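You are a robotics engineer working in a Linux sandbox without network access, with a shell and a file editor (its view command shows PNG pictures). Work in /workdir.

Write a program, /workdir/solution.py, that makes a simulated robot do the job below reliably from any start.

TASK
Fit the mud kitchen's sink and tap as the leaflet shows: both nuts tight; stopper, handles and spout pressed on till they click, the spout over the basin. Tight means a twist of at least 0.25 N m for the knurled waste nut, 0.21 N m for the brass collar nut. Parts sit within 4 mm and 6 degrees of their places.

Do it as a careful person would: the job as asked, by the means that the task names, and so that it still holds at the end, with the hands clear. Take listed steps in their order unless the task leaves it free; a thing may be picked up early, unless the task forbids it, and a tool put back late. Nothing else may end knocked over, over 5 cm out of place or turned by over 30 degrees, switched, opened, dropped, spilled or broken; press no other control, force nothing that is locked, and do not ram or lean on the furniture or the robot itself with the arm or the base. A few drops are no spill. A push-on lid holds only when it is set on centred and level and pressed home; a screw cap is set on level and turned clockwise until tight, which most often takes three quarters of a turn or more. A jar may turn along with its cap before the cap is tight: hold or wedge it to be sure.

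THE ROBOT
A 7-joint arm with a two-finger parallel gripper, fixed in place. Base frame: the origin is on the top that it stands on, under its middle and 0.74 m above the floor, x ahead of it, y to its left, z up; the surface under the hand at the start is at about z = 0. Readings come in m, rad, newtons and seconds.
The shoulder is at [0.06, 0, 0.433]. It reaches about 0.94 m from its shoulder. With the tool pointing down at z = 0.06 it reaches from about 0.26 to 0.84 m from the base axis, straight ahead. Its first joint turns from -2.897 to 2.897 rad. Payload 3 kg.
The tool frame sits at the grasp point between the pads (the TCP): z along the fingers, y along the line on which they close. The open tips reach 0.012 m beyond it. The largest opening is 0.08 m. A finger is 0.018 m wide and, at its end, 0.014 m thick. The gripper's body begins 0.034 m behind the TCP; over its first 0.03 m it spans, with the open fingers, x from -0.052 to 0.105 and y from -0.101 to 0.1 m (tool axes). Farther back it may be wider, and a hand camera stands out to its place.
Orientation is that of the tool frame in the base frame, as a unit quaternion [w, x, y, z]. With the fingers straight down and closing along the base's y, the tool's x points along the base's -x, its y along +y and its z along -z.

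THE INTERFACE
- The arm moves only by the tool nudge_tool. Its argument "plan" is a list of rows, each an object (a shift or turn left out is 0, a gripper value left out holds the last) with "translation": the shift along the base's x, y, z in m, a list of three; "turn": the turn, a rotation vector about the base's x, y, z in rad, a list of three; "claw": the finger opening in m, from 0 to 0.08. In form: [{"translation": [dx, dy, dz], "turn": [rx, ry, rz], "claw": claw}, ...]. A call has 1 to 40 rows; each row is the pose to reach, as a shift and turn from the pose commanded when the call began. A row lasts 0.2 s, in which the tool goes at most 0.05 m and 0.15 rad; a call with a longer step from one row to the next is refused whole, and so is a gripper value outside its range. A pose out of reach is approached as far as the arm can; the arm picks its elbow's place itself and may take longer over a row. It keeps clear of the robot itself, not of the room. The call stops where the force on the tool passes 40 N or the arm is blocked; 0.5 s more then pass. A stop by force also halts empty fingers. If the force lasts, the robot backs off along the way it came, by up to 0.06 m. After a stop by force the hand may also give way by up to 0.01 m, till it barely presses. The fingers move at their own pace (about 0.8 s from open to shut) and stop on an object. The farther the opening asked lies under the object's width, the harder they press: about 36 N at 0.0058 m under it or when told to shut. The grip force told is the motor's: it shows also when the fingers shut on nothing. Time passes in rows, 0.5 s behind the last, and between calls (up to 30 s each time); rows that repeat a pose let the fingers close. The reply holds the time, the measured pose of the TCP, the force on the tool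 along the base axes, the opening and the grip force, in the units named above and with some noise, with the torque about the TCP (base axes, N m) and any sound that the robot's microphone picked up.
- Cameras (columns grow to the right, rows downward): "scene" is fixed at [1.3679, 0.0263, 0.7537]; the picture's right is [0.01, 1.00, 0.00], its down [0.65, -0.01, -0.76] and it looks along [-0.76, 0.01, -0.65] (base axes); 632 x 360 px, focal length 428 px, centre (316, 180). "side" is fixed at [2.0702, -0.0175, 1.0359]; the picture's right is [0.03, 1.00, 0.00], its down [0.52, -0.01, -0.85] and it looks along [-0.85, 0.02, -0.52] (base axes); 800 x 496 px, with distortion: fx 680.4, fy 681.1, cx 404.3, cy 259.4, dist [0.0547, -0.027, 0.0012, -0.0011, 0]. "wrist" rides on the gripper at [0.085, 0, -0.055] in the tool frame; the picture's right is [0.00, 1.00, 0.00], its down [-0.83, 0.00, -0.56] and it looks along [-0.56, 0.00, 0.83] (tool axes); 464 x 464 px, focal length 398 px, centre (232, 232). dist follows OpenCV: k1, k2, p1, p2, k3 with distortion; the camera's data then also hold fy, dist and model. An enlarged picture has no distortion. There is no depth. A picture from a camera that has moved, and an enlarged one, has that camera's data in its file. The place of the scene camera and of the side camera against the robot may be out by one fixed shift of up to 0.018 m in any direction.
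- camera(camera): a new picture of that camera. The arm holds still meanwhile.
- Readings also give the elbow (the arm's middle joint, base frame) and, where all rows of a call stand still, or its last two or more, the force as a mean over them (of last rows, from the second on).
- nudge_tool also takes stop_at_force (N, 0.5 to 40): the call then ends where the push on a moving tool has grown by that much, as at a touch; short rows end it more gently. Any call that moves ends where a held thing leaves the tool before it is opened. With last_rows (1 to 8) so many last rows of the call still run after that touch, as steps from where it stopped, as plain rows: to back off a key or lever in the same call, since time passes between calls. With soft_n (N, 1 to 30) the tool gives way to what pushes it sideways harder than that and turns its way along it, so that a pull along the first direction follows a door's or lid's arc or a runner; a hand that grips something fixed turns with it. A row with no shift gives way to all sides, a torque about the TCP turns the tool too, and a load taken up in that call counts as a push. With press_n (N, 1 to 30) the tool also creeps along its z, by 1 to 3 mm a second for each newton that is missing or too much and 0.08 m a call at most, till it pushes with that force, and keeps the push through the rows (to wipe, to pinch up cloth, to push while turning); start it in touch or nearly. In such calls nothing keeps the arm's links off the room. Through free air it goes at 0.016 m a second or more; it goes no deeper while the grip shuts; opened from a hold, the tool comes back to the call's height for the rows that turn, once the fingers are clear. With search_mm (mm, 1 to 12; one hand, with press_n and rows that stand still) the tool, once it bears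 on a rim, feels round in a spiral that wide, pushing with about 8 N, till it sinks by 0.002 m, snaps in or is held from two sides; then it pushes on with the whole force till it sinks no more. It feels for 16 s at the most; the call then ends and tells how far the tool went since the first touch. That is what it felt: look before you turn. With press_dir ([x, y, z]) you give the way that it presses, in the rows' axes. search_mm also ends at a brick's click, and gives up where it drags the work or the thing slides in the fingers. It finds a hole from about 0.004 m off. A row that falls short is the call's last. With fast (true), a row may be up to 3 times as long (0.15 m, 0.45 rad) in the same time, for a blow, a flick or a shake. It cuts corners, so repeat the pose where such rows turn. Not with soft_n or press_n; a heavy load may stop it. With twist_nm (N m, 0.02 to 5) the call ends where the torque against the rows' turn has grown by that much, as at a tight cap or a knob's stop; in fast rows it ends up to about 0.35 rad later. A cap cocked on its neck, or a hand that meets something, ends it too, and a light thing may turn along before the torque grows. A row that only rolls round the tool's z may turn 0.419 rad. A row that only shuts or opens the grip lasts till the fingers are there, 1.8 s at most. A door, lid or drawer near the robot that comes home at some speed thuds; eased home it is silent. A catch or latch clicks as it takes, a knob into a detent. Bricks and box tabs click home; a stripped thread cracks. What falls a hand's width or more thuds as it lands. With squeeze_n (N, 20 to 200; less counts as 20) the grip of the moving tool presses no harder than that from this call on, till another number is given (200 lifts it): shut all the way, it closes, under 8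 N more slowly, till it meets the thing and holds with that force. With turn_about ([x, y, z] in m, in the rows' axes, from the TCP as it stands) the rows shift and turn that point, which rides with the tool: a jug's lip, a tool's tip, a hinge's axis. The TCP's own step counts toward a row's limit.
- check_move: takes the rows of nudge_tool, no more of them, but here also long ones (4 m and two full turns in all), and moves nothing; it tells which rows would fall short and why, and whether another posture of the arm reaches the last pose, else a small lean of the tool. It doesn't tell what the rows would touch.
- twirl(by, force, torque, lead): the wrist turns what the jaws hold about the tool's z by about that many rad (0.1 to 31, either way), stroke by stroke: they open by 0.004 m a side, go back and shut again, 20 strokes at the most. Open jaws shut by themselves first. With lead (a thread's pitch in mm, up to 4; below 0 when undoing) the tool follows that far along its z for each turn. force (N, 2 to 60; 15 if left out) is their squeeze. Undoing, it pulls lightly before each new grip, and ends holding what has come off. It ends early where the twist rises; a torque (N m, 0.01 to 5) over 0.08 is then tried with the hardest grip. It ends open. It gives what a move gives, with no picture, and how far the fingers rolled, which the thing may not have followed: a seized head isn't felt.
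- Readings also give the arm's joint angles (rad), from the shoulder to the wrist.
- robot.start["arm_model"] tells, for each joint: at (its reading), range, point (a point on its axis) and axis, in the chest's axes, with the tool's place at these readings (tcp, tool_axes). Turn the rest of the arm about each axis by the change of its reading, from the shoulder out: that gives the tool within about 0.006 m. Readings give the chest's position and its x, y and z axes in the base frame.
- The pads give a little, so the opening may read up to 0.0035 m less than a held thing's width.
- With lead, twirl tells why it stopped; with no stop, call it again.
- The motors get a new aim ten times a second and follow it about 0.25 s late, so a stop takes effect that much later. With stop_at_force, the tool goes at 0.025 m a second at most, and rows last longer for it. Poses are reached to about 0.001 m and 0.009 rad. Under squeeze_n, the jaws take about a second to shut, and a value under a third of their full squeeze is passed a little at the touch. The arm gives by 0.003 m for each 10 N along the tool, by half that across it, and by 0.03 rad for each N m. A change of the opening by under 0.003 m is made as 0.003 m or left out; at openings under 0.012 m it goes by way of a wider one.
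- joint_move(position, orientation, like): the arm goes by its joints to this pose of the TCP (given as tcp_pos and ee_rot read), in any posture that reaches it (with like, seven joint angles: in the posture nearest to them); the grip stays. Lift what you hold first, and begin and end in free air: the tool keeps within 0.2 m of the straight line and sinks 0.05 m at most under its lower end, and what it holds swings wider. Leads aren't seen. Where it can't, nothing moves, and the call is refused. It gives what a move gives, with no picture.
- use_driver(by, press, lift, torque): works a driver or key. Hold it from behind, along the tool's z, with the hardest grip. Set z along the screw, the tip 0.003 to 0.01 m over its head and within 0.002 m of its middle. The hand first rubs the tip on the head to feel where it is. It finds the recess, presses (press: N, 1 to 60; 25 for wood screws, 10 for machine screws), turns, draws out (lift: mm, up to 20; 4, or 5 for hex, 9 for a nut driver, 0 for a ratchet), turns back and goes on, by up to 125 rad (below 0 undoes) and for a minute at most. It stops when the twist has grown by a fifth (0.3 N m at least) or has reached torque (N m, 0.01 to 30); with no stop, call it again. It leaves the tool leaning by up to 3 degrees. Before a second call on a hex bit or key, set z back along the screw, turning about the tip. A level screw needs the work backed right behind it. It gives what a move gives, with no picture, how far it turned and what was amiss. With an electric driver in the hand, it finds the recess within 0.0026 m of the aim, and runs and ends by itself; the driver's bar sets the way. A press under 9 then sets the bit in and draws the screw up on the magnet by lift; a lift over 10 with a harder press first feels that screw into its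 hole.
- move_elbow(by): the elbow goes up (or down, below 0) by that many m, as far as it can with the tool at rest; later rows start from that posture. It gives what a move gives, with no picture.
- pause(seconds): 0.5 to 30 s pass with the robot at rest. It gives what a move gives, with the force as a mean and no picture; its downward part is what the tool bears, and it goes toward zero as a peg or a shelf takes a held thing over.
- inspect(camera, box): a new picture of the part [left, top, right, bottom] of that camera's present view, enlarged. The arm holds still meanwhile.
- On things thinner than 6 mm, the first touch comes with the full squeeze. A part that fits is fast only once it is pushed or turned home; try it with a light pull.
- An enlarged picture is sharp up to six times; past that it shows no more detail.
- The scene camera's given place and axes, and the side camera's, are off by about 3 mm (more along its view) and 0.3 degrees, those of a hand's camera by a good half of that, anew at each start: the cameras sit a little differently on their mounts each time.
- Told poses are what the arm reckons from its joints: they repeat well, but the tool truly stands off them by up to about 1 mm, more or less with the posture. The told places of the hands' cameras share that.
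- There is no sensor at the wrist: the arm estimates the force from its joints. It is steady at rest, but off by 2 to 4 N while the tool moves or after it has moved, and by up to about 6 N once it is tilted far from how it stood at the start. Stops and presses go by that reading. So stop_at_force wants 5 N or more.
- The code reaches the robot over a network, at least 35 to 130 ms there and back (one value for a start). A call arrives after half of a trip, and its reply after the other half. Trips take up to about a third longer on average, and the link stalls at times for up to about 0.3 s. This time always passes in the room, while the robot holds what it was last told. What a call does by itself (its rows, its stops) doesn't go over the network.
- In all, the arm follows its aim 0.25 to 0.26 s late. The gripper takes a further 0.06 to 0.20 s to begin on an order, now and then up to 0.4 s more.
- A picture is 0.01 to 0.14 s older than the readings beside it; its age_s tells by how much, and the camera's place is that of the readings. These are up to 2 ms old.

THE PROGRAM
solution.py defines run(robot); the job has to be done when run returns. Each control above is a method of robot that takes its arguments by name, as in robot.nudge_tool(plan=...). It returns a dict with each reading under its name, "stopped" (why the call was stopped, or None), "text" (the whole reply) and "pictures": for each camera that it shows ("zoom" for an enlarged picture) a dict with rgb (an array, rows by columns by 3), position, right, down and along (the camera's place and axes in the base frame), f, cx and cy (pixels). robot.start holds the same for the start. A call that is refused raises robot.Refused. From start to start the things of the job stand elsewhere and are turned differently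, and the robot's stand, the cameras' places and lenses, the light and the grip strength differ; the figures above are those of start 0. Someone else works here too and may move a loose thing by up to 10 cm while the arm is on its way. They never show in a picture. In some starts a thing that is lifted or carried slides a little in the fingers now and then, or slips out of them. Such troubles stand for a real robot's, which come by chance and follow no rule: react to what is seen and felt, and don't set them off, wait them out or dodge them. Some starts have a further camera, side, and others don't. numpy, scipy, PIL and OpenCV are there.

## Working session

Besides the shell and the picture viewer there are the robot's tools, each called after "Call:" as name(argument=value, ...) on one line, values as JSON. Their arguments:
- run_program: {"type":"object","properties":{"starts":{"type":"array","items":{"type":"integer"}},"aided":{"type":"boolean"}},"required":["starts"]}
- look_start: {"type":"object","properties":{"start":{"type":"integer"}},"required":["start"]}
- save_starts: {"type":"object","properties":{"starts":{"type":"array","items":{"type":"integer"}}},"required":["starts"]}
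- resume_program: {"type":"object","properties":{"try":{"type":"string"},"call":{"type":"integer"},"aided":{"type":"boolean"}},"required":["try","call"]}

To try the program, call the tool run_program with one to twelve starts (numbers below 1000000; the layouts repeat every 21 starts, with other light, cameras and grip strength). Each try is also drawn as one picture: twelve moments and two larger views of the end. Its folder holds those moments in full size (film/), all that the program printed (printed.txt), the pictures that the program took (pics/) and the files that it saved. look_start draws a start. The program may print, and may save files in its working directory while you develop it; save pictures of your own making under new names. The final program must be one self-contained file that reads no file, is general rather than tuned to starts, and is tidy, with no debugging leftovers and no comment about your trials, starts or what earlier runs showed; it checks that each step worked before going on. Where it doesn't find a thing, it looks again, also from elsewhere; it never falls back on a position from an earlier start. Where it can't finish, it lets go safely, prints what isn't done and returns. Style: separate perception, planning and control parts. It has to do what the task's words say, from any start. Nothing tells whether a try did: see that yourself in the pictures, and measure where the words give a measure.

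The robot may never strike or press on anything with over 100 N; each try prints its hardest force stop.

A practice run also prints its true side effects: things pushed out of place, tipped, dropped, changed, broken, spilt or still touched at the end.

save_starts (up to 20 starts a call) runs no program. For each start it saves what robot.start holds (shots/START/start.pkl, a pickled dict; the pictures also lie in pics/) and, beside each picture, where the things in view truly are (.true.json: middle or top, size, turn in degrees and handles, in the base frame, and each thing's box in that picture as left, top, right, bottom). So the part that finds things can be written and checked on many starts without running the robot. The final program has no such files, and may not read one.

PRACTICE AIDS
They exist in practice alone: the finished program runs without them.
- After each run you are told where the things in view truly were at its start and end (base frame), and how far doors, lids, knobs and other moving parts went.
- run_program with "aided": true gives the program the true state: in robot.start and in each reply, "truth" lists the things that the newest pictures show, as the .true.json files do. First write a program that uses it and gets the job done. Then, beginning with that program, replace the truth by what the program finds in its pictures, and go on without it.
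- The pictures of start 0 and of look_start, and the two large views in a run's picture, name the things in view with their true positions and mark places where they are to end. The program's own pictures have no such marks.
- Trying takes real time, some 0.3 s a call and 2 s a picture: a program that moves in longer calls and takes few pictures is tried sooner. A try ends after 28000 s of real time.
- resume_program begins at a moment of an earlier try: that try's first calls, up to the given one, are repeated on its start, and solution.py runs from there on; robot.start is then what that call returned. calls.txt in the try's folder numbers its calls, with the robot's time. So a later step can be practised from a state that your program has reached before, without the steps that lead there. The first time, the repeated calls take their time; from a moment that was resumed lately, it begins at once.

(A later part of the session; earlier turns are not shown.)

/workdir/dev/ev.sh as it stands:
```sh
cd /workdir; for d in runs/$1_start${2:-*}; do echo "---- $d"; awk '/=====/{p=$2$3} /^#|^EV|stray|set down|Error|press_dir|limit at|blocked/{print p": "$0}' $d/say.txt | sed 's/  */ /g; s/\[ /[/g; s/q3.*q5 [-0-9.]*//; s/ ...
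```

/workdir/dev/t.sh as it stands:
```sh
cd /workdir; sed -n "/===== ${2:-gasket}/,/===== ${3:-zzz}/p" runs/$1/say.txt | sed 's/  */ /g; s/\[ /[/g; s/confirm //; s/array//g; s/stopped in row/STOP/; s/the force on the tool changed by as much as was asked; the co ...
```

```bash
cd /workdir; cat dev/q33.py; sh dev/ev.sh 054 | cut -c1-170 | head -120
```

```text
from q32 import *
import prog
def screens(e):
    sc=Scene(); sc.set_worktop(e['W'])
    for nm in list(PARTS)[:list(PARTS).index(e['name'])]: sc.parts[nm]=sc.seat(nm)
    return sc.screens()
def est(e,lee,srch):
    name=e['name']; v=view(e); frame=v.tool@inv(e['first']); shape=SHAPES[name]
    y=v.tool[:3,1]; pivot=level(place(v.tool),np.arctan2(y[1],y[0])-np.pi/2)
    if name=='seal': frame=frame@level((0,0,0),yaw_of(e['first'])); shape=SQUEEZED_SEAL
    shows=np.r_[1,1,1,(np.abs(frame[:3,2]@pivot[:3,:3])<0.85)|bool(shape.period)]
    sc=screens(e); f0,s0=refine(shape,frame,[v],lee*shows,pivot,sc,(3,2.5,2))
    f,s=fit(shape,frame,[v],lee*shows,pivot,sc,srch*shows); return f,s,f0,s0
if __name__=='__main__':
    D=load()
    for name in sys.argv[1].split(','):
        print('==',name); rows=[]
        for e in D:
            if e['name']!=name or not e['truth']: continue
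            lee=np.array((.0007,.0007,.0007,.01,.01,.01)); srch=np.array((.001,.001,.007,.02,.02,.02))
            if name=='spout': lee[3]=.03; srch[3]=.12
            prior=e['tool']@inv(e['first']); f,s,f0,s0=est(e,lee,srch)
            a,b,c=err(e,prior),err(e,f),err(e,f0); rows.append(np.r_[a,b])
            if name=='spout': a[2]+=2;b[2]+=2;c[2]+=2
            if max(abs(a).max(),abs(b).max())>2.0 or s<.5: print('  ',e['id'],'lean %.1f'%tilt_of(e['tool']),'prior',a.round(1),'tight',c.round(1),'fit',b.round(1),'%.2f %.2f'%(s0,s))
        print('  n',len(rows),'median abs',np.median(np.abs(rows),0).round(1),flush=True)
---- runs/054_start1
basin: # the basin is no longer where it was
basin: * 56 stray basin 0.80 mid [421.2 -616.6 30.4] tilt 1 true [420.0, -618.0, 31.0] tilt 0
---- runs/054_start10
gasket: # no way is free
spout: # the spout could not be fitted; not done: spout
---- runs/054_start11
seal: # a move was stopped: row 25: the held thing left the tool
wastenut: 112 twirl 0 {'by': 25, 'force': 15, 'torque': 0.35, 'lead': 1.5} t231 [448.9 434.6 64.2] F [0.2, -0.6, -0.3] w 0.0686  stopped:  limit at 40
wastenut: * 112 screwed waste nut 43.0305  limit at 40 N 
wastenut: # the waste nut is not tight
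wastenut: 128 twirl 0 {'by': 25, 'force': 15, 'torque': 0.35, 'lead': 1.5} t289 [450.2 433.5 63.4] F [1.7, 0.9, -0.4] w 0.0801  stopped:  limit at 40 
wastenut: * 128 screwed waste nut 41.4657  limit at 40 N 
wastenut: # the waste nut is not tight
wastenut: 142 nudge 8 {'press_n': 26} t309 [451.6 434. 63.5] F [0.5, -0.2, 1.3] w 0.044  row 4:  limit at 47 N 
stopper: # a move was stopped: row 27: the held thing left the tool
stopper: * 185 stray stopper 0.65 mid [651.7 259.3 12.6] tilt 119 true [651.0, 260.0, 13.0] tilt 119
stopper: * 197 set down stopper 1.3022 0.5545 [0.816 0.194 0.018 1. ]
stopper: * 215 stray stopper 0.70 mid [822. 218.8 12.4] tilt 115 true [822.0, 220.0, 13.0] tilt 119
stopper: * 231 set down stopper 1.5691 0.6982 [0.772 0.203 0.017 1. ]
stopper: * 248 stray stopper 0.76 mid [790.6 194.6 13.2] tilt 118 true [791.0, 195.0, 12.0] tilt 118
stopper: * 261 set down stopper 1.2183 0.7041 [0.773 0.203 0.015 1. ]
stopper: * 278 stray stopper 0.72 mid [767. 208. 14.4] tilt 0 true [767.0, 208.0, 15.0] tilt 0
collarnut: # the collar nut is no longer where it was
collarnut: * 458 stray collar nut 0.83 mid [111.8 539.5 6.8] tilt 1 true [111.0, 539.0, 7.0] tilt 0
collarnut: # a move was stopped: row 4: the held thing left the tool
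collarnut: * 489 stray collar nut 0.83 mid [123. 557.1 14.6] tilt 91 true [123.0, 557.0, 15.0] tilt 90
collarnut: * 503 set down collar nut 0.2037 0.4974 [0.785 0.199 0.015 1. ]
collarnut: * 521 stray collar nut 0.87 mid [784. 197.9 6.7] tilt 1 
spout: # a move was stopped: row 6: the held thing left the tool
spout: * 646 stray spout 0.56 mid [128.5 201.9 13.5] tilt 86 true [132.0, 205.0, 14.0] tilt 86
spout: 651 nudge 24 {'press_n': 8, 'press_dir': [-0.0, -0.0, -1.0]} t1466 [83.1 272.7 42.7] F [5.2, -4.4, 7.6] w 0.0039 
spout: # the spout could not be gripped where it lay
spout: * 669 stray spout 0.66 mid [76.9 229.3 14.1] tilt 84 true [77.0, 231.0, 16.0] tilt 82
spout: 674 nudge 24 {'press_n': 8, 'press_dir': [-0.0, -0.0, -1.0]} t1545 [159.4 266.6 42.8] F [-1.8, -1.0, 8.1] w 0.0039 
spout: # the spout could not be gripped where it lay
spout: * 694 stray spout 0.73 mid [141.4 226.4 15.1] tilt 83 true [143.0, 227.0, 15.0] tilt 83
spout: # a move was stopped: row 9: the held thing left the tool
spout: * 726 stray spout 0.59 mid [87.3 357.8 18.8] tilt 103 true [88.0, 359.0, 20.0] tilt 103
spout: # the spout does not go onto its seat
spout: # the spout does not go onto its seat
spout: * 767 set down spout 0.0426 0.0028 [0.132 0.584 0.01 1. ]
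spout: # the spout cannot be brought to its seat in this grip
spout: * 784 stray spout 0.63 mid [87.9 528.1 9.7] tilt 92 true [87.0, 526.0, 10.0] tilt 93
spout: # the spout does not go onto its seat
spout: # the spout does not go onto its seat
spout: * 824 set down spout 0.0458 0.0028 [0.13 0.585 0.013 1. ]
spout: # the spout cannot be brought to its seat in this grip
spout: # the spout could not be fitted; not done: spout
---- runs/054_start14
basin: # the basin has moved in the fingers
wastenut: 116 twirl 0 {'by': 25, 'force': 15, 'torque': 0.35, 'lead': 1.5} t248 [451.1 432.9 64. ] F [-0.7, 0.1, 1.0] w 0.0794  stopped:  limit at 40 
wastenut: * 116 screwed waste nut 43.1602  limit at 40 N 
wastenut: # the waste nut is not tight
wastenut: 132 twirl 0 {'by': 25, 'force': 15, 'torque': 0.35, 'lead': 1.5} t281 [449.7 434.6 63.2] F [-0.5, 0.3, 0.2] w 0.0684  stopped:  limit at 40 
wastenut: * 132 screwed waste nut 42.1834  limit at 40 N 
wastenut: # the waste nut is not tight
spout: 456 nudge 8 {'press_n': 12} t970 [449.9 298.3 216.7] F [-1.3, -4.1, 2.7] w 0.016  heard: snap row 4:  limit at 40 N 
---- runs/054_start16
wastenut: 115 twirl 0 {'by': 25, 'force': 15, 'torque': 0.35, 'lead': 1.5} t260 [434.5 -349.6 64.3] F [0.4, -1.2, -0.1] w 0.0692  stopped:  limit at 4
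wastenut: * 115 screwed waste nut 43.5592  limit at 40 N 
wastenut: # the waste nut is not tight
wastenut: 129 nudge 8 {'press_n': 26} t281 [434.1 -351. 64.2] F [-2.5, 0.3, -0.3] w 0.0449  row 6:  limit at 65 N 
wastenut: 131 twirl 0 {'by': 25, 'force': 15, 'torque': 0.35, 'lead': 1.5} t284 [434.2 -351.2 63.9] F [-1.2, 0.6, 1.2] w 0.0449  stopped:  limit at 40
wastenut: * 131 screwed waste nut 43.1336  limit at 40 N 
wastenut: # the waste nut is not tight
wastenut: 145 nudge 8 {'press_n': 26} t306 [434.6 -348.2 66.9] F [1.2, -1.2, -2.3] w 0.0439  row 6:  limit at 108 N 
stopper: # a move was stopped: row 8: the held thing left the tool
stopper: * 182 stray stopper 0.79 mid [268. -683.9 14. ] tilt 0 true [268.0, -683.0, 15.0] tilt 0
---- runs/054_start17
wastenut: # the waste nut is no longer where it was
wastenut: * 109 stray waste nut 0.87 mid [836.4 -44. 9.6] tilt 1 true [836.0, -43.0, 9.0] tilt 0
stopper: # a move was stopped: row 5: the held thing left the tool
stopper: * 182 stray stopper 0.77 mid [801.3 90.6 14.6] tilt 1 true [801.0, 92.0, 15.0] tilt 0
gasket: # no way is free
---- runs/054_start19
stopper: # a move was stopped: row 6: the held thing left the tool
stopper: * 159 stray stopper 0.77 mid [159.6 -663.1 12.3] tilt 118 true [161.0, -664.0, 13.0] tilt 119
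stopper: * 171 set down stopper 1.0694 0.5009 [0.203 -0.777 0.011 1. ]
stopper: * 187 stray stopper 0.77 mid [201.7 -771.7 14.6] tilt 0 true [203.0, -772.0, 15.0] tilt 0
gasket: # a move was stopped: row 6: the held thing left the tool
gasket: * 269 stray gasket 0.89 mid [308.9 -67.5 22.4] tilt 179 true [309.0, -67.0, 23.0] tilt 0
---- runs/054_start2
seal: 87 nudge 1 {'saf': 7} t161 [433.7 -349.3 63. ] F [2.3, 0.2, -0.4] w 0.0432  row 1:  limit at 40 N 
---- runs/054_start3
wastenut: # a move was stopped: row 9: the held thing left the tool
wastenut: * 123 stray waste nut 0.85 mid [618.5 -381.6 9.5] tilt 2 true [618.0, -382.0, 9.0] tilt 0
stopper: 210 nudge 8 {'press_n': 20} t531 [621.7 -35.8 73.8] F [-3.3, -13.7, 0.0] w 0.0  heard: snap row 4:  limit at 45 N 
---- runs/054_start6
---- runs/054_start7
wastenut: 113 twirl 0 {'by': 25, 'force': 15, 'torque': 0.35, 'lead': 1.5} t228 [553.7 59.3 63.6] F [0.4, -0.3, -0.1] w 0.0686  stopped:  limit at 40 
wastenut: * 113 screwed waste nut 42.9424  limit at 40 N 
wastenut: # the waste nut is not tight
wastenut: 129 twirl 0 {'by': 25, 'force': 15, 'torque': 0.35, 'lead': 1.5} t294 [554.2 58.5 63.3] F [0.7, -0.5, -0.9] w 0.0691  stopped:  limit at 40 
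wastenut: * 129 screwed waste nut 42.2432  limit at 40 N 
wastenut: # the waste nut is not tight
wastenut: 143 nudge 8 {'press_n': 26} t314 [554.7 59.7 63. ] F [0.2, -1.5, 0.7] w 0.0444  row 3:  limit at 43 N 
wastenut: 144 nudge 8 {'press_n': 10} t314 [554.6 59.7 63.8] F [-0.3, -0.5, 2.3] w 0.0444  row 2:  limit at 52 N 
gasket: # a move was stopped: row 6: the held thing left the tool
gasket: * 213 stray gasket 0.89 mid [273.1 174.8 22.4] tilt 180 true [273.0, 174.0, 23.0] tilt 0
---- runs/054_start8
stopper: # a move was stopped: row 13: the held thing left the tool
stopper: * 162 stray stopper 0.72 mid [738.1 194.2 13. ] tilt 119 true [738.0, 194.0, 13.0] tilt 119
stopper: * 178 set down stopper 0.8845 0.4999 [0.089 0.497 0.008 1. ]
stopper: * 196 stray stopper 0.77 mid [91. 499.5 14.4] tilt 1 true [91.0, 500.0, 15.0] tilt 0
spout: 513 nudge 8 {'press_n': 20} t1076 [449.9 300.7 215.2] F [0.1, 2.0, -0.9] w 0.0158  heard: snap row 3:  limit at 44 N 
```

```bash
cd /workdir; sh dev/t.sh 054_start16 "waste nut" stopper | grep -v -e pause -e camera | tail -42; echo; sh dev/t.sh 054_start6 "waste nut" gasket | grep -v -e pause -e camera | tail -50
```

```text
 114 8 {'press_n': 10} t201 [434.9 -350.9 67.7] F [-4.7, 2.8, 9.2] w 0.0451 
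 115 twirl 0 {'by': 25, 'force': 15, 'torque': 0.35, 'lead': 1.5} t260 [434.5 -349.6 64.3] F [0.4, -1.2, -0.1] w 0.0692  stopped: the force 
* 115 screwed waste nut 43.5592 the force on the tool passed its limit at 40 N 
 116 11 {'saf': 15} t263 [433.7 -349.8 114.3] F [0.1, -1.0, -1.4] w 0.0692 
# the waste nut is not tight; trying again
 117 9 {'saf': 28} t266 [433.6 -350. 154.9] F [0.3, -0.7, -1.2] w 0.0692 
 118 4 t267 [433.5 -350.1 154.7] F [0.3, -0.9, -1.4] w 0.0623 
 119 1 t268 [431.8 -350.5 148.3] F [0.6, -0.2, 0.0] w 0.0623 
 120 4 t270 [434.3 -349. 123.8] F [-0.2, 0.0, -1.0] w 0.0623 
* 122 waste nut sup 0.86 col 1.00 [434.4 -349.8 43.5] d [1.8 -0.6 -0. ] r [-0.013 -0.01 -0. ]
 123 3 t272 [434.7 -350.2 103.9] F [0.7, -0.2, 0.3] w 0.0623 
 124 9 {'saf': 10} t275 [434.4 -349.5 63.9] F [-0.3, -0.1, 0.0] w 0.0623 
* 126 waste nut sup 0.92 col 0.98 [434.2 -349.8 43.4] d [-0. -0.2 -0.1] r [0.003 -0.003 0. ]
 127 4 t278 [433.7 -350.2 64.2] F [-2.8, 0.8, 0.3] w 0.0451 
 128 1 t279 [433.7 -350.2 64.2] F [-3.6, 2.3, 2.6] w 0.0451 
 129 8 {'press_n': 26} t281 [434.1 -351. 64.2] F [-2.5, 0.3, -0.3] w 0.0449  STOP 6: the force on the tool passed its limit at 65 N 
 130 8 {'press_n': 10} t283 [434.2 -351.1 64. ] F [-3.7, 3.0, 9.5] w 0.0446 
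 131 twirl 0 {'by': 25, 'force': 15, 'torque': 0.35, 'lead': 1.5} t284 [434.2 -351.2 63.9] F [-1.2, 0.6, 1.2] w 0.0449  stopped: the force o
* 131 screwed waste nut 43.1336 the force on the tool passed its limit at 40 N 
 132 4 t285 [434.2 -351.2 63.8] F [0.4, 0.3, -0.5] w 0.0619 
 133 11 {'saf': 15} t288 [434.7 -350.3 113.7] F [0.5, -0.9, -0.9] w 0.0619 
# the waste nut is not tight; trying again
 134 9 {'saf': 28} t290 [434.4 -350.2 154. ] F [0.4, -0.8, -1.1] w 0.0619 
 135 3 t292 [431.7 -351.2 145.6] F [0.6, -0.5, -0.7] w 0.0619 
 136 11 t295 [433.9 -349.1 123.5] F [0.0, -0.7, 0.0] w 0.0619 
* 138 waste nut sup 0.91 col 0.99 [434.7 -350.8 43.2] d [-0.5 -0.1 0. ] r [-0.002 0.013 -0. ]
 139 2 t298 [434.2 -350.5 104.2] F [-0.4, 0.3, -0.9] w 0.0619 
 140 9 {'saf': 10} t300 [434.4 -350.3 63.9] F [0.1, -0.1, -1.5] w 0.0619 
* 142 waste nut sup 0.91 col 1.00 [434.6 -350.6 43.3] d [-0.1 -0.1 0.1] r [-0.003 0.003 0. ]
 143 4 t303 [434.1 -350.2 64. ] F [-2.1, 1.4, -1.0] w 0.0451 
 144 1 t304 [434.1 -350.2 64. ] F [-2.7, 1.6, -0.7] w 0.0451 
 145 8 {'press_n': 26} t306 [434.6 -348.2 66.9] F [1.2, -1.2, -2.3] w 0.0439  STOP 6: the force on the tool passed its limit at 108 N 
 146 8 {'press_n': 10} t308 [434.6 -348.2 66.9] F [-1.8, 2.0, 10.3] w 0.0439 
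 147 twirl 0 {'by': 25, 'force': 15, 'torque': 0.35, 'lead': 1.5} t334 [433.8 -350.5 66.6] F [-0.9, -0.5, 0.1] w 0.0667  fingers rolled: 2.4
* 147 screwed waste nut 45.9004 the twist at the wrist rose to the torque asked for
 148 11 {'saf': 15} t336 [432.5 -348.8 116.8] F [1.3, -0.5, -1.0] w 0.0667 
 149 2 t337 [422.8 -344.9 141.3] F [0.2, -0.6, -1.1] w 0.0667 
 150 1 t338 [409.6 -342.6 165.3] F [-0.5, -0.4, -1.2] w 0.0798 
* 152 waste nut sup 0.89 col 1.00 [434.3 -350. 43. ] d [0.1 1. -4. ] r [0.017 -0.008 0. ]
* 152 inspect waste nut [0.001 0. 0.018]
# the waste nut is fitted
===== stopper

 114 1 {'saf': 7} t196 [433. -349.5 80.1] F [1.8, 1.4, 1.3] w 0.044 
 115 1 {'saf': 7} t196 [432.9 -350.1 77.4] F [1.0, 1.4, 1.7] w 0.044 
 116 1 {'saf': 7} t197 [433.1 -350.4 74.5] F [1.7, 1.8, 1.0] w 0.044 
 117 3 {'saf': 7} t198 [433.2 -350.2 71.6] F [0.6, 1.0, 1.3] w 0.044  STOP 3: 
* 117 set on waste nut 50.6298 [-0.465 -0.234 -0.37 ]
 118 8 {'press_n': 26} t200 [433.8 -350.5 67.5] F [-3.8, 6.4, 25.2] w 0.044 
 119 8 {'press_n': 10} t203 [433.8 -350.5 67.5] F [0.6, 2.7, 10.8] w 0.044 
 120 twirl 0 {'by': 25, 'force': 15, 'torque': 0.35, 'lead': 1.5} t281 [434.1 -350.6 63.6] F [1.7, 0.7, 0.7] w 0.0673  fingers rolled: 19.44
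 121 twirl 0 {'by': 25, 'force': 15, 'torque': 0.35, 'lead': 1.5} t294 [434.3 -351. 63.3] F [1.7, 1.1, 0.7] w 0.0673  fingers rolled: 0.035 
* 121 screwed waste nut 42.324 the twist at the wrist rose to the torque asked for
 122 10 {'saf': 15} t296 [433.7 -350.2 113.2] F [1.4, 1.7, -0.9] w 0.0673 
 123 2 t297 [426. -339.7 140. ] F [2.4, 0.7, 0.1] w 0.0673 
 124 1 t299 [416.1 -333.2 163.3] F [2.4, 2.5, -1.2] w 0.0795 
 125 joint 0 t300 [415.3 -333.8 162.7] F [4.0, 2.0, 0.0] w 0.0795 
* 127 waste nut sup 0.87 col 0.99 [432.4 -349.1 45.4] d [-1.1 0.9 -1.6] r [0.008 0.017 -0. ]
* 127 inspect waste nut [0.001 0.002 0.018]
# the waste nut is fitted
===== stopper
 128 4 t304 [415.4 -333.6 162.6] F [4.0, 2.0, -0.1] w 0.0474 
 129 16 t308 [332.5 -672.8 87.5] F [0.8, 1.9, 1.1] w 0.0474 
* 131 stopper sup 0.65 col 0.73 [332.6 -673.4 0. ] d [0.1 -0.6 0. ] r [0. 0. 0.]
 132 3 t311 [332.5 -673.2 67.7] F [1.6, 1.4, 1.8] w 0.0474 
 133 8 {'saf': 10} t313 [332.7 -673.5 27. ] F [2.2, 0.7, 2.3] w 0.0474 
* 135 stopper sup 0.65 col 0.89 [332.5 -673.3 0. ] d [-0.1 0.1 0. ] r [0. 0. 0.]
 136 4 t316 [332.7 -673.4 27.1] F [2.2, 0.6, 2.4] w 0.0141 
 137 5 t318 [333.6 -673.3 67.9] F [1.5, 0.3, 0.9] w 0.0141 
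* 139 stopper sup 0.77 col 0.96 [333.7 -673.1 40.5] d [-0.2 0.3 0.1] r [-0.014 0.002 0. ]
 140 17 t324 [433.8 -350.9 135.4] F [2.3, 1.5, 0.4] w 0.0141 
 141 2 t324 [432.9 -349.8 102.8] F [1.6, 1.1, 0.8] w 0.0144 
* 143 stopper sup 0.77 col 1.00 [432.3 -350.3 76. ] d [-0.2 -0.3 0.1] r [0.006 -0. -0. ]
 144 1 {'saf': 7} t326 [433.3 -350.8 99.3] F [2.2, 0.8, 2.2] w 0.0144 
 145 1 {'saf': 7} t327 [434.1 -349.9 96.1] F [2.1, 1.6, 1.7] w 0.0144 
 146 1 {'saf': 7} t328 [433.8 -349.5 92.5] F [1.3, 1.4, 1.5] w 0.0144 
 147 1 {'saf': 7} t329 [433.9 -349.7 89.2] F [1.6, 1.0, 2.2] w 0.0144 
 148 4 {'saf': 7} t330 [433.8 -350.4 82.5] F [0.7, 0.8, 2.2] w 0.0144  STOP 4: 
* 148 set on stopper 55.456 [0.244 -0.361 -0.044]
 149 8 {'press_n': 12} t332 [433.8 -350.7 82.2] F [-0.9, 2.3, 12.9] w 0.0144 
 150 8 {'press_n': 20} t335 [433.9 -350.5 80.9] F [-1.9, 5.5, 21.3] w 0.0144  heard: snap
* 150 clicked stopper 53.8567 20 1
 151 2 t336 [433.9 -350.5 80.9] F [2.0, 2.0, 8.5] w 0.0144 
 152 2 t336 [433.9 -350.5 80.9] F [0.7, 3.1, 7.1] w 0.0144 
 153 2 t338 [433.9 -350.5 80.9] F [2.2, 1.7, 1.8] w 0.0144 
 154 4 t339 [433.9 -350.7 80.9] F [1.8, 1.8, 0.6] w 0.0448 
 155 11 {'saf': 15} t342 [433.4 -349.9 131. ] F [0.3, 1.9, -0.7] w 0.0448 
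 156 1 t343 [430.1 -347.1 138.5] F [1.4, 0.6, 1.0] w 0.0448 
 157 2 t344 [415.3 -333.3 166.8] F [2.1, -0.1, 1.1] w 0.0795 
* 159 stopper sup 0.71 col 0.96 [432.7 -349.6 53.1] d [-0.8 0.4 -1.6] r [-0.026 -0.031 0. ]
* 159 inspect stopper [0.001 -0.001 0.04 ]
# the stopper is fitted
===== gasket
```

```bash
cd /workdir; cat dev/harness.py; cat dev/e4.py dev/e9.py
```

```text
import pickle as _pk
def say(*a):
    with open('say.txt','a') as f: print(*a,file=f)
np.set_printoptions(precision=3,suppress=True,linewidth=220)
class Tap:
    """records every call; replays an earlier record first if given"""
    def __init__(s,robot,replay=None,upto=0):
        s.r=robot; s.Refused=robot.Refused if robot else RuntimeError; s.log=[]; s.old=[]; s.start=robot.start if robot else None
        if replay:
            d=_pk.load(open(replay,'rb')); s.start=d['start']; s.old=d['calls'][:upto]
    def __getattr__(s,name):
        def f(**k):
            n=len(s.log)
            if n<len(s.old):
                nm,k0,r=s.old[n]
                assert nm==name,(n,nm,name)
                k=k0
            else:
                try: r=getattr(s.r,name)(**k)
                except s.Refused as e: r=e
            s.log.append((name,k,r))
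            if isinstance(r,Exception): say(n+1,name,'REFUSED',r); raise r
            if 'tcp_pos' in r and name!='pause':
                known=('clock','tcp_pos','ee_rot','wrist_force','moment','gripper_width','grasp_force','joint angles','elbow','chest position','chest axes',"joints allow a turn about the tool's z of",'mean force','stops so far')
                extra=[l[:160] for l in r['text'].split('\n') if l.split(':')[0] not in known]
                say('  ',n+1,name[:5],len(k.get('plan',[])),{a:b for a,b in k.items() if a not in('plan','like','position','orientation')} or '','t%.0f'%r['clock'],np.round(np.array(r['tcp_pos'])*1e3,1),'F',r['wrist_force'],'w',r['gripper_width'],'q3 %.2f q5 %.2f'%(r['joint angles'][2],r['joint angles'][4]),*extra)
            return r
        return f
    def save(s): _pk.dump(dict(start=s.start,calls=s.log),open('calls.pkl','wb'))
NOTES=[]; TAP=[None]
def _p(f): return np.round(place(f)*1e3,1)
def note(kind,*a):
    n=len(TAP[0].log) if TAP[0] else 0
    if kind=='confirm':
        name,sup,col,f,old,pivot,vs=a; R=(old if pivot is None else pivot)[:3,:3]
        NOTES.append((n,name,f,[v.camera for v in vs]))
        say('*',n,'confirm',name,'sup %.2f col %.2f'%(sup,col),_p(f),'d',np.round((place(f)-place(old))@R*1e3,1),'r',np.round(turn_between(old,f)@R,3))
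    elif kind=='search': say('*',n,'search',a[0],'%.2f'%a[1],None if a[2] is None else (_p(a[2]),round(float(np.degrees(yaw_of(a[2]))))))
    elif kind=='stray':
        nm,m,f,vs=a
        if f is not None: NOTES.append((n,nm,f,[v.camera for v in vs])); say('*',n,'stray',nm,'%.2f'%m,'mid',np.round(spot(f,*SHAPES[nm].ball[0])*1e3,1),'tilt %.0f'%np.degrees(np.arccos(np.clip(f[2,2],-1,1))),TRUTH(nm))
        else: say('*',n,'stray',nm,'none',TRUTH(nm))
    elif kind=='local': NOTES.append((n,'worktop',a[1],[a[3].camera])); say('*',n,'local %.2f'%a[0],np.round(place(inv(a[2])@a[1])*1e3,2))
    elif kind=='calibrated': say('*',n,'W',_p(a[0]),np.degrees(turn_between(np.eye(4),a[0])),'mount',_p(a[1])); NOTES.append((n,'calib',a[0],a[1]))
    elif kind=='leaflet': say('*',n,'leaflet %.2f'%a[0],_p(a[1]))
    else: say('*',n,kind,*[np.round(x,4) if isinstance(x,(float,tuple,np.ndarray)) else x for x in a])
def devrun(robot,body,replay=None,upto=0):
    import traceback,time,builtins
    tap=TAP[0]=Tap(robot,replay,upto); t=time.time()
    globals()['print']=lambda *a,**k: builtins.print(*a,**k) if k else say('#',*a)
    try: body(tap)
    except Exception: say(traceback.format_exc())
    finally:
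        say('real time %.0f'%(time.time()-t)); tap.save(); _pk.dump(NOTES,open('notes.pkl','wb'))

def resumed(tap,done):
    """survey from the record, then go on from the present state"""
    f=Fitter(tap); f.survey(); tap.old=[]; f.hand.reading=tap.r.start; f.hand.aim=f.hand.tool
    for n in done: f.scene.parts[n]=f.scene.seat(n)
    return f

TN={'basin':'small steel basin','seal':'red waste seal','waste nut':'knurled waste nut','stopper':'black sink stopper','gasket':'black tap gasket','bridge':'chrome tap bridge','collar nut':'brass collar nut','red handle':'red tap handle','blue handle':'blue tap handle','spout':'swan neck spout'}
def TRUTH(nm):
    for _,_,r in TAP[0].log[::-1][:3]:
        tt=r.get('truth') if isinstance(r,dict) else None
        if tt:
            tt=tt['things'] if isinstance(tt,dict) else tt
            e=[x for x in tt if x['name']==TN[nm]]
            if e: return 'true %s tilt %s'%(np.round(np.array(e[0]['centre'])*1e3).tolist(),e[0]['tilt'])
    return ''

def hand_now(tap,rec):
    """a Hand for a resumed run"""
    now=tap.start; tap.start=_pk.load(open(rec,'rb'))['start']; h=Hand(tap); h.reading=now; h.aim=h.tool; return h
def body(tap):
    f=resumed(tap,list(PARTS)[4:]); say('===== spout'); f.install('spout')
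def run(robot): devrun(robot,body,'/workdir/runs/038_start6/calls.pkl',60)
"""press the waste nut onto its tube"""
def body(tap):
    h=hand_now(tap,'/workdir/runs/047_start12/calls.pkl'); h.run([h.aim]*2); base=h.aim
    def feel(mm,n):
        h.call('nudge_tool',plan=h.rows([h.aim]*8),press_n=n,search_mm=mm); h.aim=h.tool
    for F in (10,14,18,22,26):
        h.press(F); say(TRUTH('seal'),TRUTH('waste nut'))
    h.ease(); say(TRUTH('seal'),TRUTH('waste nut'))
    feel(2,15); h.look(); say(TRUTH('seal'),TRUTH('waste nut'))
def run(robot): devrun(robot,body)
```

```bash
cd /workdir/dev; cat q31.py q32.py; ls -la hold.pkl; (time python q33.py spout,basin) 2>&1 | cut -c1-170
```

```text
"""dataset of in-hand looks with the truth"""
from util import *
import os
def truth_of(rep,name):
    tt=rep.get('truth') if isinstance(rep,dict) else None
    if not tt: return None
    tt=tt['things'] if isinstance(tt,dict) else tt
    return next((x for x in tt if x['name']==TN[name]),None)
def build(r,n):
    d=calls(r,n); N=pickle.load(open(f'/workdir/runs/{r:03d}_start{n}/notes.pkl','rb')); cal=[e for e in N if e[1]=='calib'][0]; W,M=cal[2],cal[3]
    notes={}
    for e in N:
        if e[1] in PARTS: notes[e[0]]=e
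    out=[]; last=d['start']; frames={}; cur=None; first=None
    for i,(nm,k,rep) in enumerate(d['calls']):
        if isinstance(rep,Exception): continue
        if 'tcp_pos' in rep: last=rep
        if nm=='nudge_tool' and cur and k['plan'][0].get('claw') is not None:
            c=k['plan'][0]['claw']
            if c==0 or abs(c-0.0434)<1e-6: first=settled(cur,inv(frames[cur])@tool_pose(last))
            else: first=None
        if nm=='twirl': first=None
        if nm=='camera' and i+1 in notes:
            e=notes[i+1]; name=e[1]; held=first is not None and name==cur and last['gripper_width']>0.002
            out.append(dict(id=(r,n,i+1),name=name,pic=rep['pictures']['wrist'],tool=tool_pose(last),w=last['gripper_width'],M=M,W=W,first=first if held else None,fit=e[2],prev=frames.get(name),truth=truth_of(rep,name)))
            if not held: frames[name]=SHAPES[name].squared(e[2]) if 0 else e[2]; cur=name
    return out
if __name__=='__main__':
    D=[]
    for p in sorted(glob.glob('/workdir/runs/05[2-9]_start*')):
        r,n=os.path.basename(p).split('_start'); D+=[e for e in build(int(r),int(n)) if e['first'] is not None]
    pickle.dump(D,open('hold.pkl','wb')); print(len(D)); print([e['truth'] for e in D if e['name']=='spout'][0])
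from util import *
MID={'basin':(0,0,.0305),'seal':(0,0,.002),'waste nut':(0,0,.009),'stopper':(0,0,.0145),'gasket':(0,0,.0025),'bridge':(0,0,.01),'collar nut':(0,0,.0065),'red handle':(0,0,.013),'blue handle':(0,0,.013),'spout':(.0405,0,.058)}
def load(): return pickle.load(open('hold.pkl','rb'))
def axes(e):
    y=e['tool'][:3,1]; a=unit(np.cross(y,UP)); a*=np.sign(a@e['tool'][:3,0]); return np.array([a,np.cross(UP,a),UP])
def err(e,f): return axes(e)@(spot(f,*MID[e['name']])-e['truth']['centre'])*1e3
def view(e): return View(e['pic'],e['tool'],e['w'],e['M'])
if __name__=='__main__':
    D=load()
    for name in PARTS:
        print('==',name); rows=[]
        for e in D:
            if e['name']!=name or not e['truth']: continue
            prior=e['tool']@inv(e['first']); f=without_depth_error(SHAPES[name],e['fit'],e['first'],view(e))
            a,b=err(e,prior),err(e,f); tl=[round(np.degrees(tilt_of(x))) for x in (prior,f)]+[min(e['truth']['tilt'],180-e['truth']['tilt'])]; rows.append(np.r_[a,b])
            if max(abs(a).max(),abs(b).max())>2.4 or max(tl)-min(tl)>4: print('  ',e['id'],'lean %.1f'%tilt_of(e['tool']),'prior',a.round(1),'fit',b.round(1),'tilts',tl)
        print('  n',len(rows),'median abs',np.median(np.abs(rows),0).round(1))
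-rw-r--r-- 1 agent agent 240685720 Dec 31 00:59 hold.pkl
== spout
   (52, 0, 674) lean 0.1 prior [-5.3 -1.5 -1.1] tight [-5.6 -1.6 -1. ] fit [-5.5 -2.  -1.5] 0.50 0.69
   (52, 0, 860) lean 0.1 prior [-5.2  0.5  3.2] tight [-5.3  0.3  3.3] fit [-5.8 -0.8 -1.2] 0.41 0.83
   (52, 0, 865) lean 1.5 prior [ 0.6 -1.7 -2.4] tight [ 0.3 -1.8 -2.2] fit [ 0.6 -0.3 -1.5] 0.30 0.79
   (52, 0, 873) lean 1.5 prior [ 0.4 -1.9 -2.4] tight [ 0.2 -1.9 -2.4] fit [-0.9 -1.  -1. ] 0.35 0.76
   (52, 0, 876) lean 1.6 prior [-1.1  1.6 -2.5] tight [-1.2  1.5 -2.7] fit [-1.7  0.6  0.1] 0.35 0.80
   (52, 4, 600) lean 0.6 prior [ 6.5 -1.4  1.1] tight [ 6.5 -1.7  0.9] fit [ 5.4  1.5 -2.4] 0.13 0.45
   (52, 4, 604) lean 1.1 prior [-1.5 -3.7 -4.4] tight [-1.6 -3.6 -4.4] fit [-2.6 -1.6  0.4] 0.37 0.65
   (54, 1, 408) lean 0.8 prior [ 1.1 -2.2 -1.1] tight [ 1.  -1.5 -1. ] fit [ 0.5 -0.7 -0.9] 0.61 0.75
   (54, 10, 381) lean 0.6 prior [ 0.1  0.6 -0.1] tight [ 0.1  0.4 -0.1] fit [ 1.   1.5 -4.2] 0.70 0.79
   (54, 11, 708) lean 0.8 prior [ 8.3 -1.1  1.1] tight [ 8.2 -1.2  1.2] fit [ 9.2 -1.9 -4.4] 0.30 0.33
   (54, 11, 738) lean 0.3 prior [-5.5  0.4  0.8] tight [-5.3  0.   0.4] fit [-2.4  0.9  1.3] 0.48 0.75
   (54, 11, 744) lean 1.5 prior [-2.8 -0.8 -2.7] tight [-2.9 -1.  -2.6] fit [-2.2 -1.4 -0.4] 0.52 0.73
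   (54, 11, 753) lean 1.6 prior [ 2.5  0.7 -3.4] tight [ 2.8  0.8 -3.3] fit [ 1.4  1.5 -1.4] 0.53 0.67
   (54, 11, 756) lean 1.5 prior [ 2.2  1.4 -3.7] tight [ 2.4  1.6 -3.7] fit [ 2.6  1.5 -1.8] 0.58 0.78
   (54, 11, 765) lean 1.6 prior [-2.4 -0.6 -3.9] tight [-2.6 -0.4 -3.6] fit [-0.9 -0.4  0.1] 0.51 0.72
   (54, 11, 796) lean 0.0 prior [-4.   1.6  1.2] tight [-4.   1.4  1.6] fit [-2.4  1.4  0.6] 0.41 0.67
   (54, 11, 813) lean 1.5 prior [-0.4 -1.  -2.2] tight [-0.1 -0.6 -2.1] fit [-0.4 -1.1  0.2] 0.42 0.74
   (54, 11, 822) lean 1.5 prior [ 0.7  0.8 -1.8] tight [ 0.6  0.8 -1.7] fit [ 0.8  2.2 -0.6] 0.40 0.68
   (54, 19, 542) lean 0.8 prior [-0.4  4.   1.1] tight [-0.5  3.8  1.1] fit [-1.5 -0.5  0.6] 0.33 0.75
   (54, 2, 401) lean 0.8 prior [-0.7  4.9  0.2] tight [-0.8  4.6  0.3] fit [-1.6 -0.   0.2] 0.33 0.73
   (54, 3, 497) lean 0.8 prior [-2.6 -0.7  1.3] tight [-2.5 -0.9  1.1] fit [-1.8  0.2 -0.5] 0.53 0.63
   (54, 3, 501) lean 0.9 prior [-2.8 -0.4  1.3] tight [-3.  -0.4  1.3] fit [-1.4  0.3  0.6] 0.49 0.71
  n 42 median abs [1.1 0.7 2.2 1.3 0.5 2.1]
== basin
   (52, 0, 44) lean 0.2 prior [ 1.5 -1.6 -2.8] tight [ 1.3 -1.7 -2.7] fit [-0.1 -0.2  0.3] 0.32 0.75
   (52, 0, 48) lean 0.2 prior [ 1.  -2.1 -2.6] tight [ 0.9 -2.2 -2.5] fit [-0.5 -0.7  0.4] 0.40 0.75
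   (52, 4, 46) lean 0.2 prior [ 2.4 -1.6 -1.9] tight [ 2.3 -1.6 -1.7] fit [ 1.1  0.1 -0.4] 0.34 0.74
   (52, 4, 51) lean 0.2 prior [ 3.  -1.2 -1.7] tight [ 3.  -1.2 -1.7] fit [ 2.2  0.8 -2. ] 0.29 0.66
   (53, 5, 43) lean 0.2 prior [-2.3 -2.  -2.7] tight [-2.2 -2.  -2.1] fit [-2.3 -2.1 -3. ] 0.68 0.89
   (53, 5, 47) lean 0.2 prior [-1.8 -1.6 -1.9] tight [-1.6 -1.6 -1.4] fit [-1.8 -1.8 -2.8] 0.57 0.72
   (53, 9, 45) lean 0.2 prior [-0.9 -2.4 -2. ] tight [-0.7 -2.5 -1.5] fit [-1.1 -2.  -2. ] 0.63 0.84
   (53, 9, 49) lean 0.2 prior [-1.3 -2.4 -1.9] tight [-1.3 -2.4 -1.7] fit [-1.  -1.6 -3.7] 0.43 0.69
   (54, 1, 69) lean 0.2 prior [ 2.6 -1.4 -2.6] tight [ 2.4 -1.3 -2.5] fit [ 0.7  0.1 -0.4] 0.25 0.69
   (54, 1, 73) lean 0.2 prior [ 2.  -3.2 -2.2] tight [ 1.9 -3.1 -2.3] fit [ 0.8 -1.8 -1.9] 0.27 0.59
   (54, 10, 40) lean 0.2 prior [-2.3 -1.9 -3.3] tight [-1.9 -2.1 -2.9] fit [-1.9 -1.9 -1.3] 0.41 0.88
   (54, 10, 44) lean 0.2 prior [-2.1 -1.8 -4. ] tight [-1.7 -2.1 -3.7] fit [-1.8 -2.7 -2.8] 0.44 0.75
   (54, 11, 41) lean 0.2 prior [ 2.5  0.3 -3.7] tight [ 2.3  0.2 -3.9] fit [1.2 0.2 0.8] 0.15 0.69
   (54, 11, 45) lean 0.2 prior [ 2.2  1.5 -4.4] tight [ 2.2  1.6 -4.3] fit [0.5 0.9 0.1] 0.13 0.64
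   (54, 14, 41) lean 0.2 prior [ 0.3 -1.3 -3.8] tight [ 0.4 -1.3 -3.7] fit [-0.6 -1.  -0.6] 0.33 0.84
   (54, 14, 45) lean 0.2 prior [ 1.7 -0.9 -3.4] tight [ 1.8 -1.1 -3.1] fit [-0.1 -1.6 -3.9] 0.44 0.66
   (54, 14, 48) lean 0.2 prior [ 1.2 -1.  -3.7] tight [ 1.3 -1.2 -3.3] fit [ 0.6 -0.5 -0.3] 0.35 0.68
   (54, 14, 52) lean 0.2 prior [ 1.2 -0.7 -4.2] tight [ 0.7 -0.7 -3.5] fit [-0.   0.1 -0.9] 0.55 0.80
   (54, 16, 47) lean 0.2 prior [-2.7 -0.9 -4.2] tight [-2.7 -1.2 -3.6] fit [-1.9 -1.4 -1.1] 0.27 0.89
   (54, 16, 51) lean 0.2 prior [-2.3  0.  -4.6] tight [-2.  -0.5 -3.8] fit [-1.8 -0.4 -1.9] 0.41 0.76
   (54, 17, 40) lean 0.2 prior [ 0.2 -1.8 -2.3] tight [-0.1 -1.6 -2.3] fit [-1.2 -0.9 -0.1] 0.42 0.76
   (54, 17, 45) lean 0.2 prior [ 0.5 -1.2 -2.9] tight [-0.2 -0.8 -2.9] fit [-0.9 -1.  -3.6] 0.55 0.62
   (54, 19, 46) lean 0.2 prior [ 2.1 -1.7 -5. ] tight [ 2.3 -1.7 -4.8] fit [ 0.9 -0.4  0.6] 0.18 0.72
   (54, 19, 50) lean 0.2 prior [ 2.4  0.4 -1.7] tight [ 1.7  0.7 -1.5] fit [ 1.5  0.8 -1.3] 0.59 0.66
   (54, 2, 47) lean 0.2 prior [ 3.1 -1.4 -4. ] tight [ 2.9 -1.3 -3.7] fit [ 1.1 -1.1 -0.6] 0.22 0.77
   (54, 2, 51) lean 0.2 prior [ 2.5 -1.  -3.4] tight [ 2.5 -1.  -3.2] fit [ 0.7 -0.1  0.4] 0.21 0.71
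   (54, 3, 44) lean 0.2 prior [ 7.3 -0.2  0.5] tight [ 7.1 -0.2  0.8] fit [ 5.4 -1.   1.6] 0.32 0.49
   (54, 3, 48) lean 0.2 prior [7.7 0.3 1.4] tight [7.7 0.4 1.6] fit [6.  0.2 1.4] 0.34 0.52
   (54, 6, 49) lean 0.2 prior [ 2.3 -1.9 -2.6] tight [ 2.2 -1.8 -2.7] fit [ 0.3 -0.3 -0.3] 0.25 0.76
   (54, 6, 53) lean 0.2 prior [ 2.6 -1.3 -2.6] tight [ 2.4 -1.2 -2.6] fit [1.6 0.5 0.5] 0.26 0.64
   (54, 7, 44) lean 0.2 prior [-0.8 -2.4 -1.5] tight [-1.1 -2.2 -1.1] fit [-0.9 -1.6 -1.4] 0.66 0.90
   (54, 7, 48) lean 0.2 prior [-1.  -1.8 -1.4] tight [-1.2 -1.6 -1.1] fit [-2.1 -1.4 -4.2] 0.54 0.60
   (54, 8, 39) lean 0.2 prior [ 0.6 -1.7 -3. ] tight [ 0.  -1.3 -2.8] fit [ 0.2 -0.9 -0.5] 0.56 0.83
   (54, 8, 43) lean 0.2 prior [ 0.7 -1.4 -2.5] tight [ 0.1 -1.1 -2.6] fit [-0.8 -0.9 -2.9] 0.61 0.74
  n 34 median abs [2.1 1.5 2.7 1.  0.9 1.2]

real	0m14.789s
user	0m14.378s
sys	0m0.812s
```

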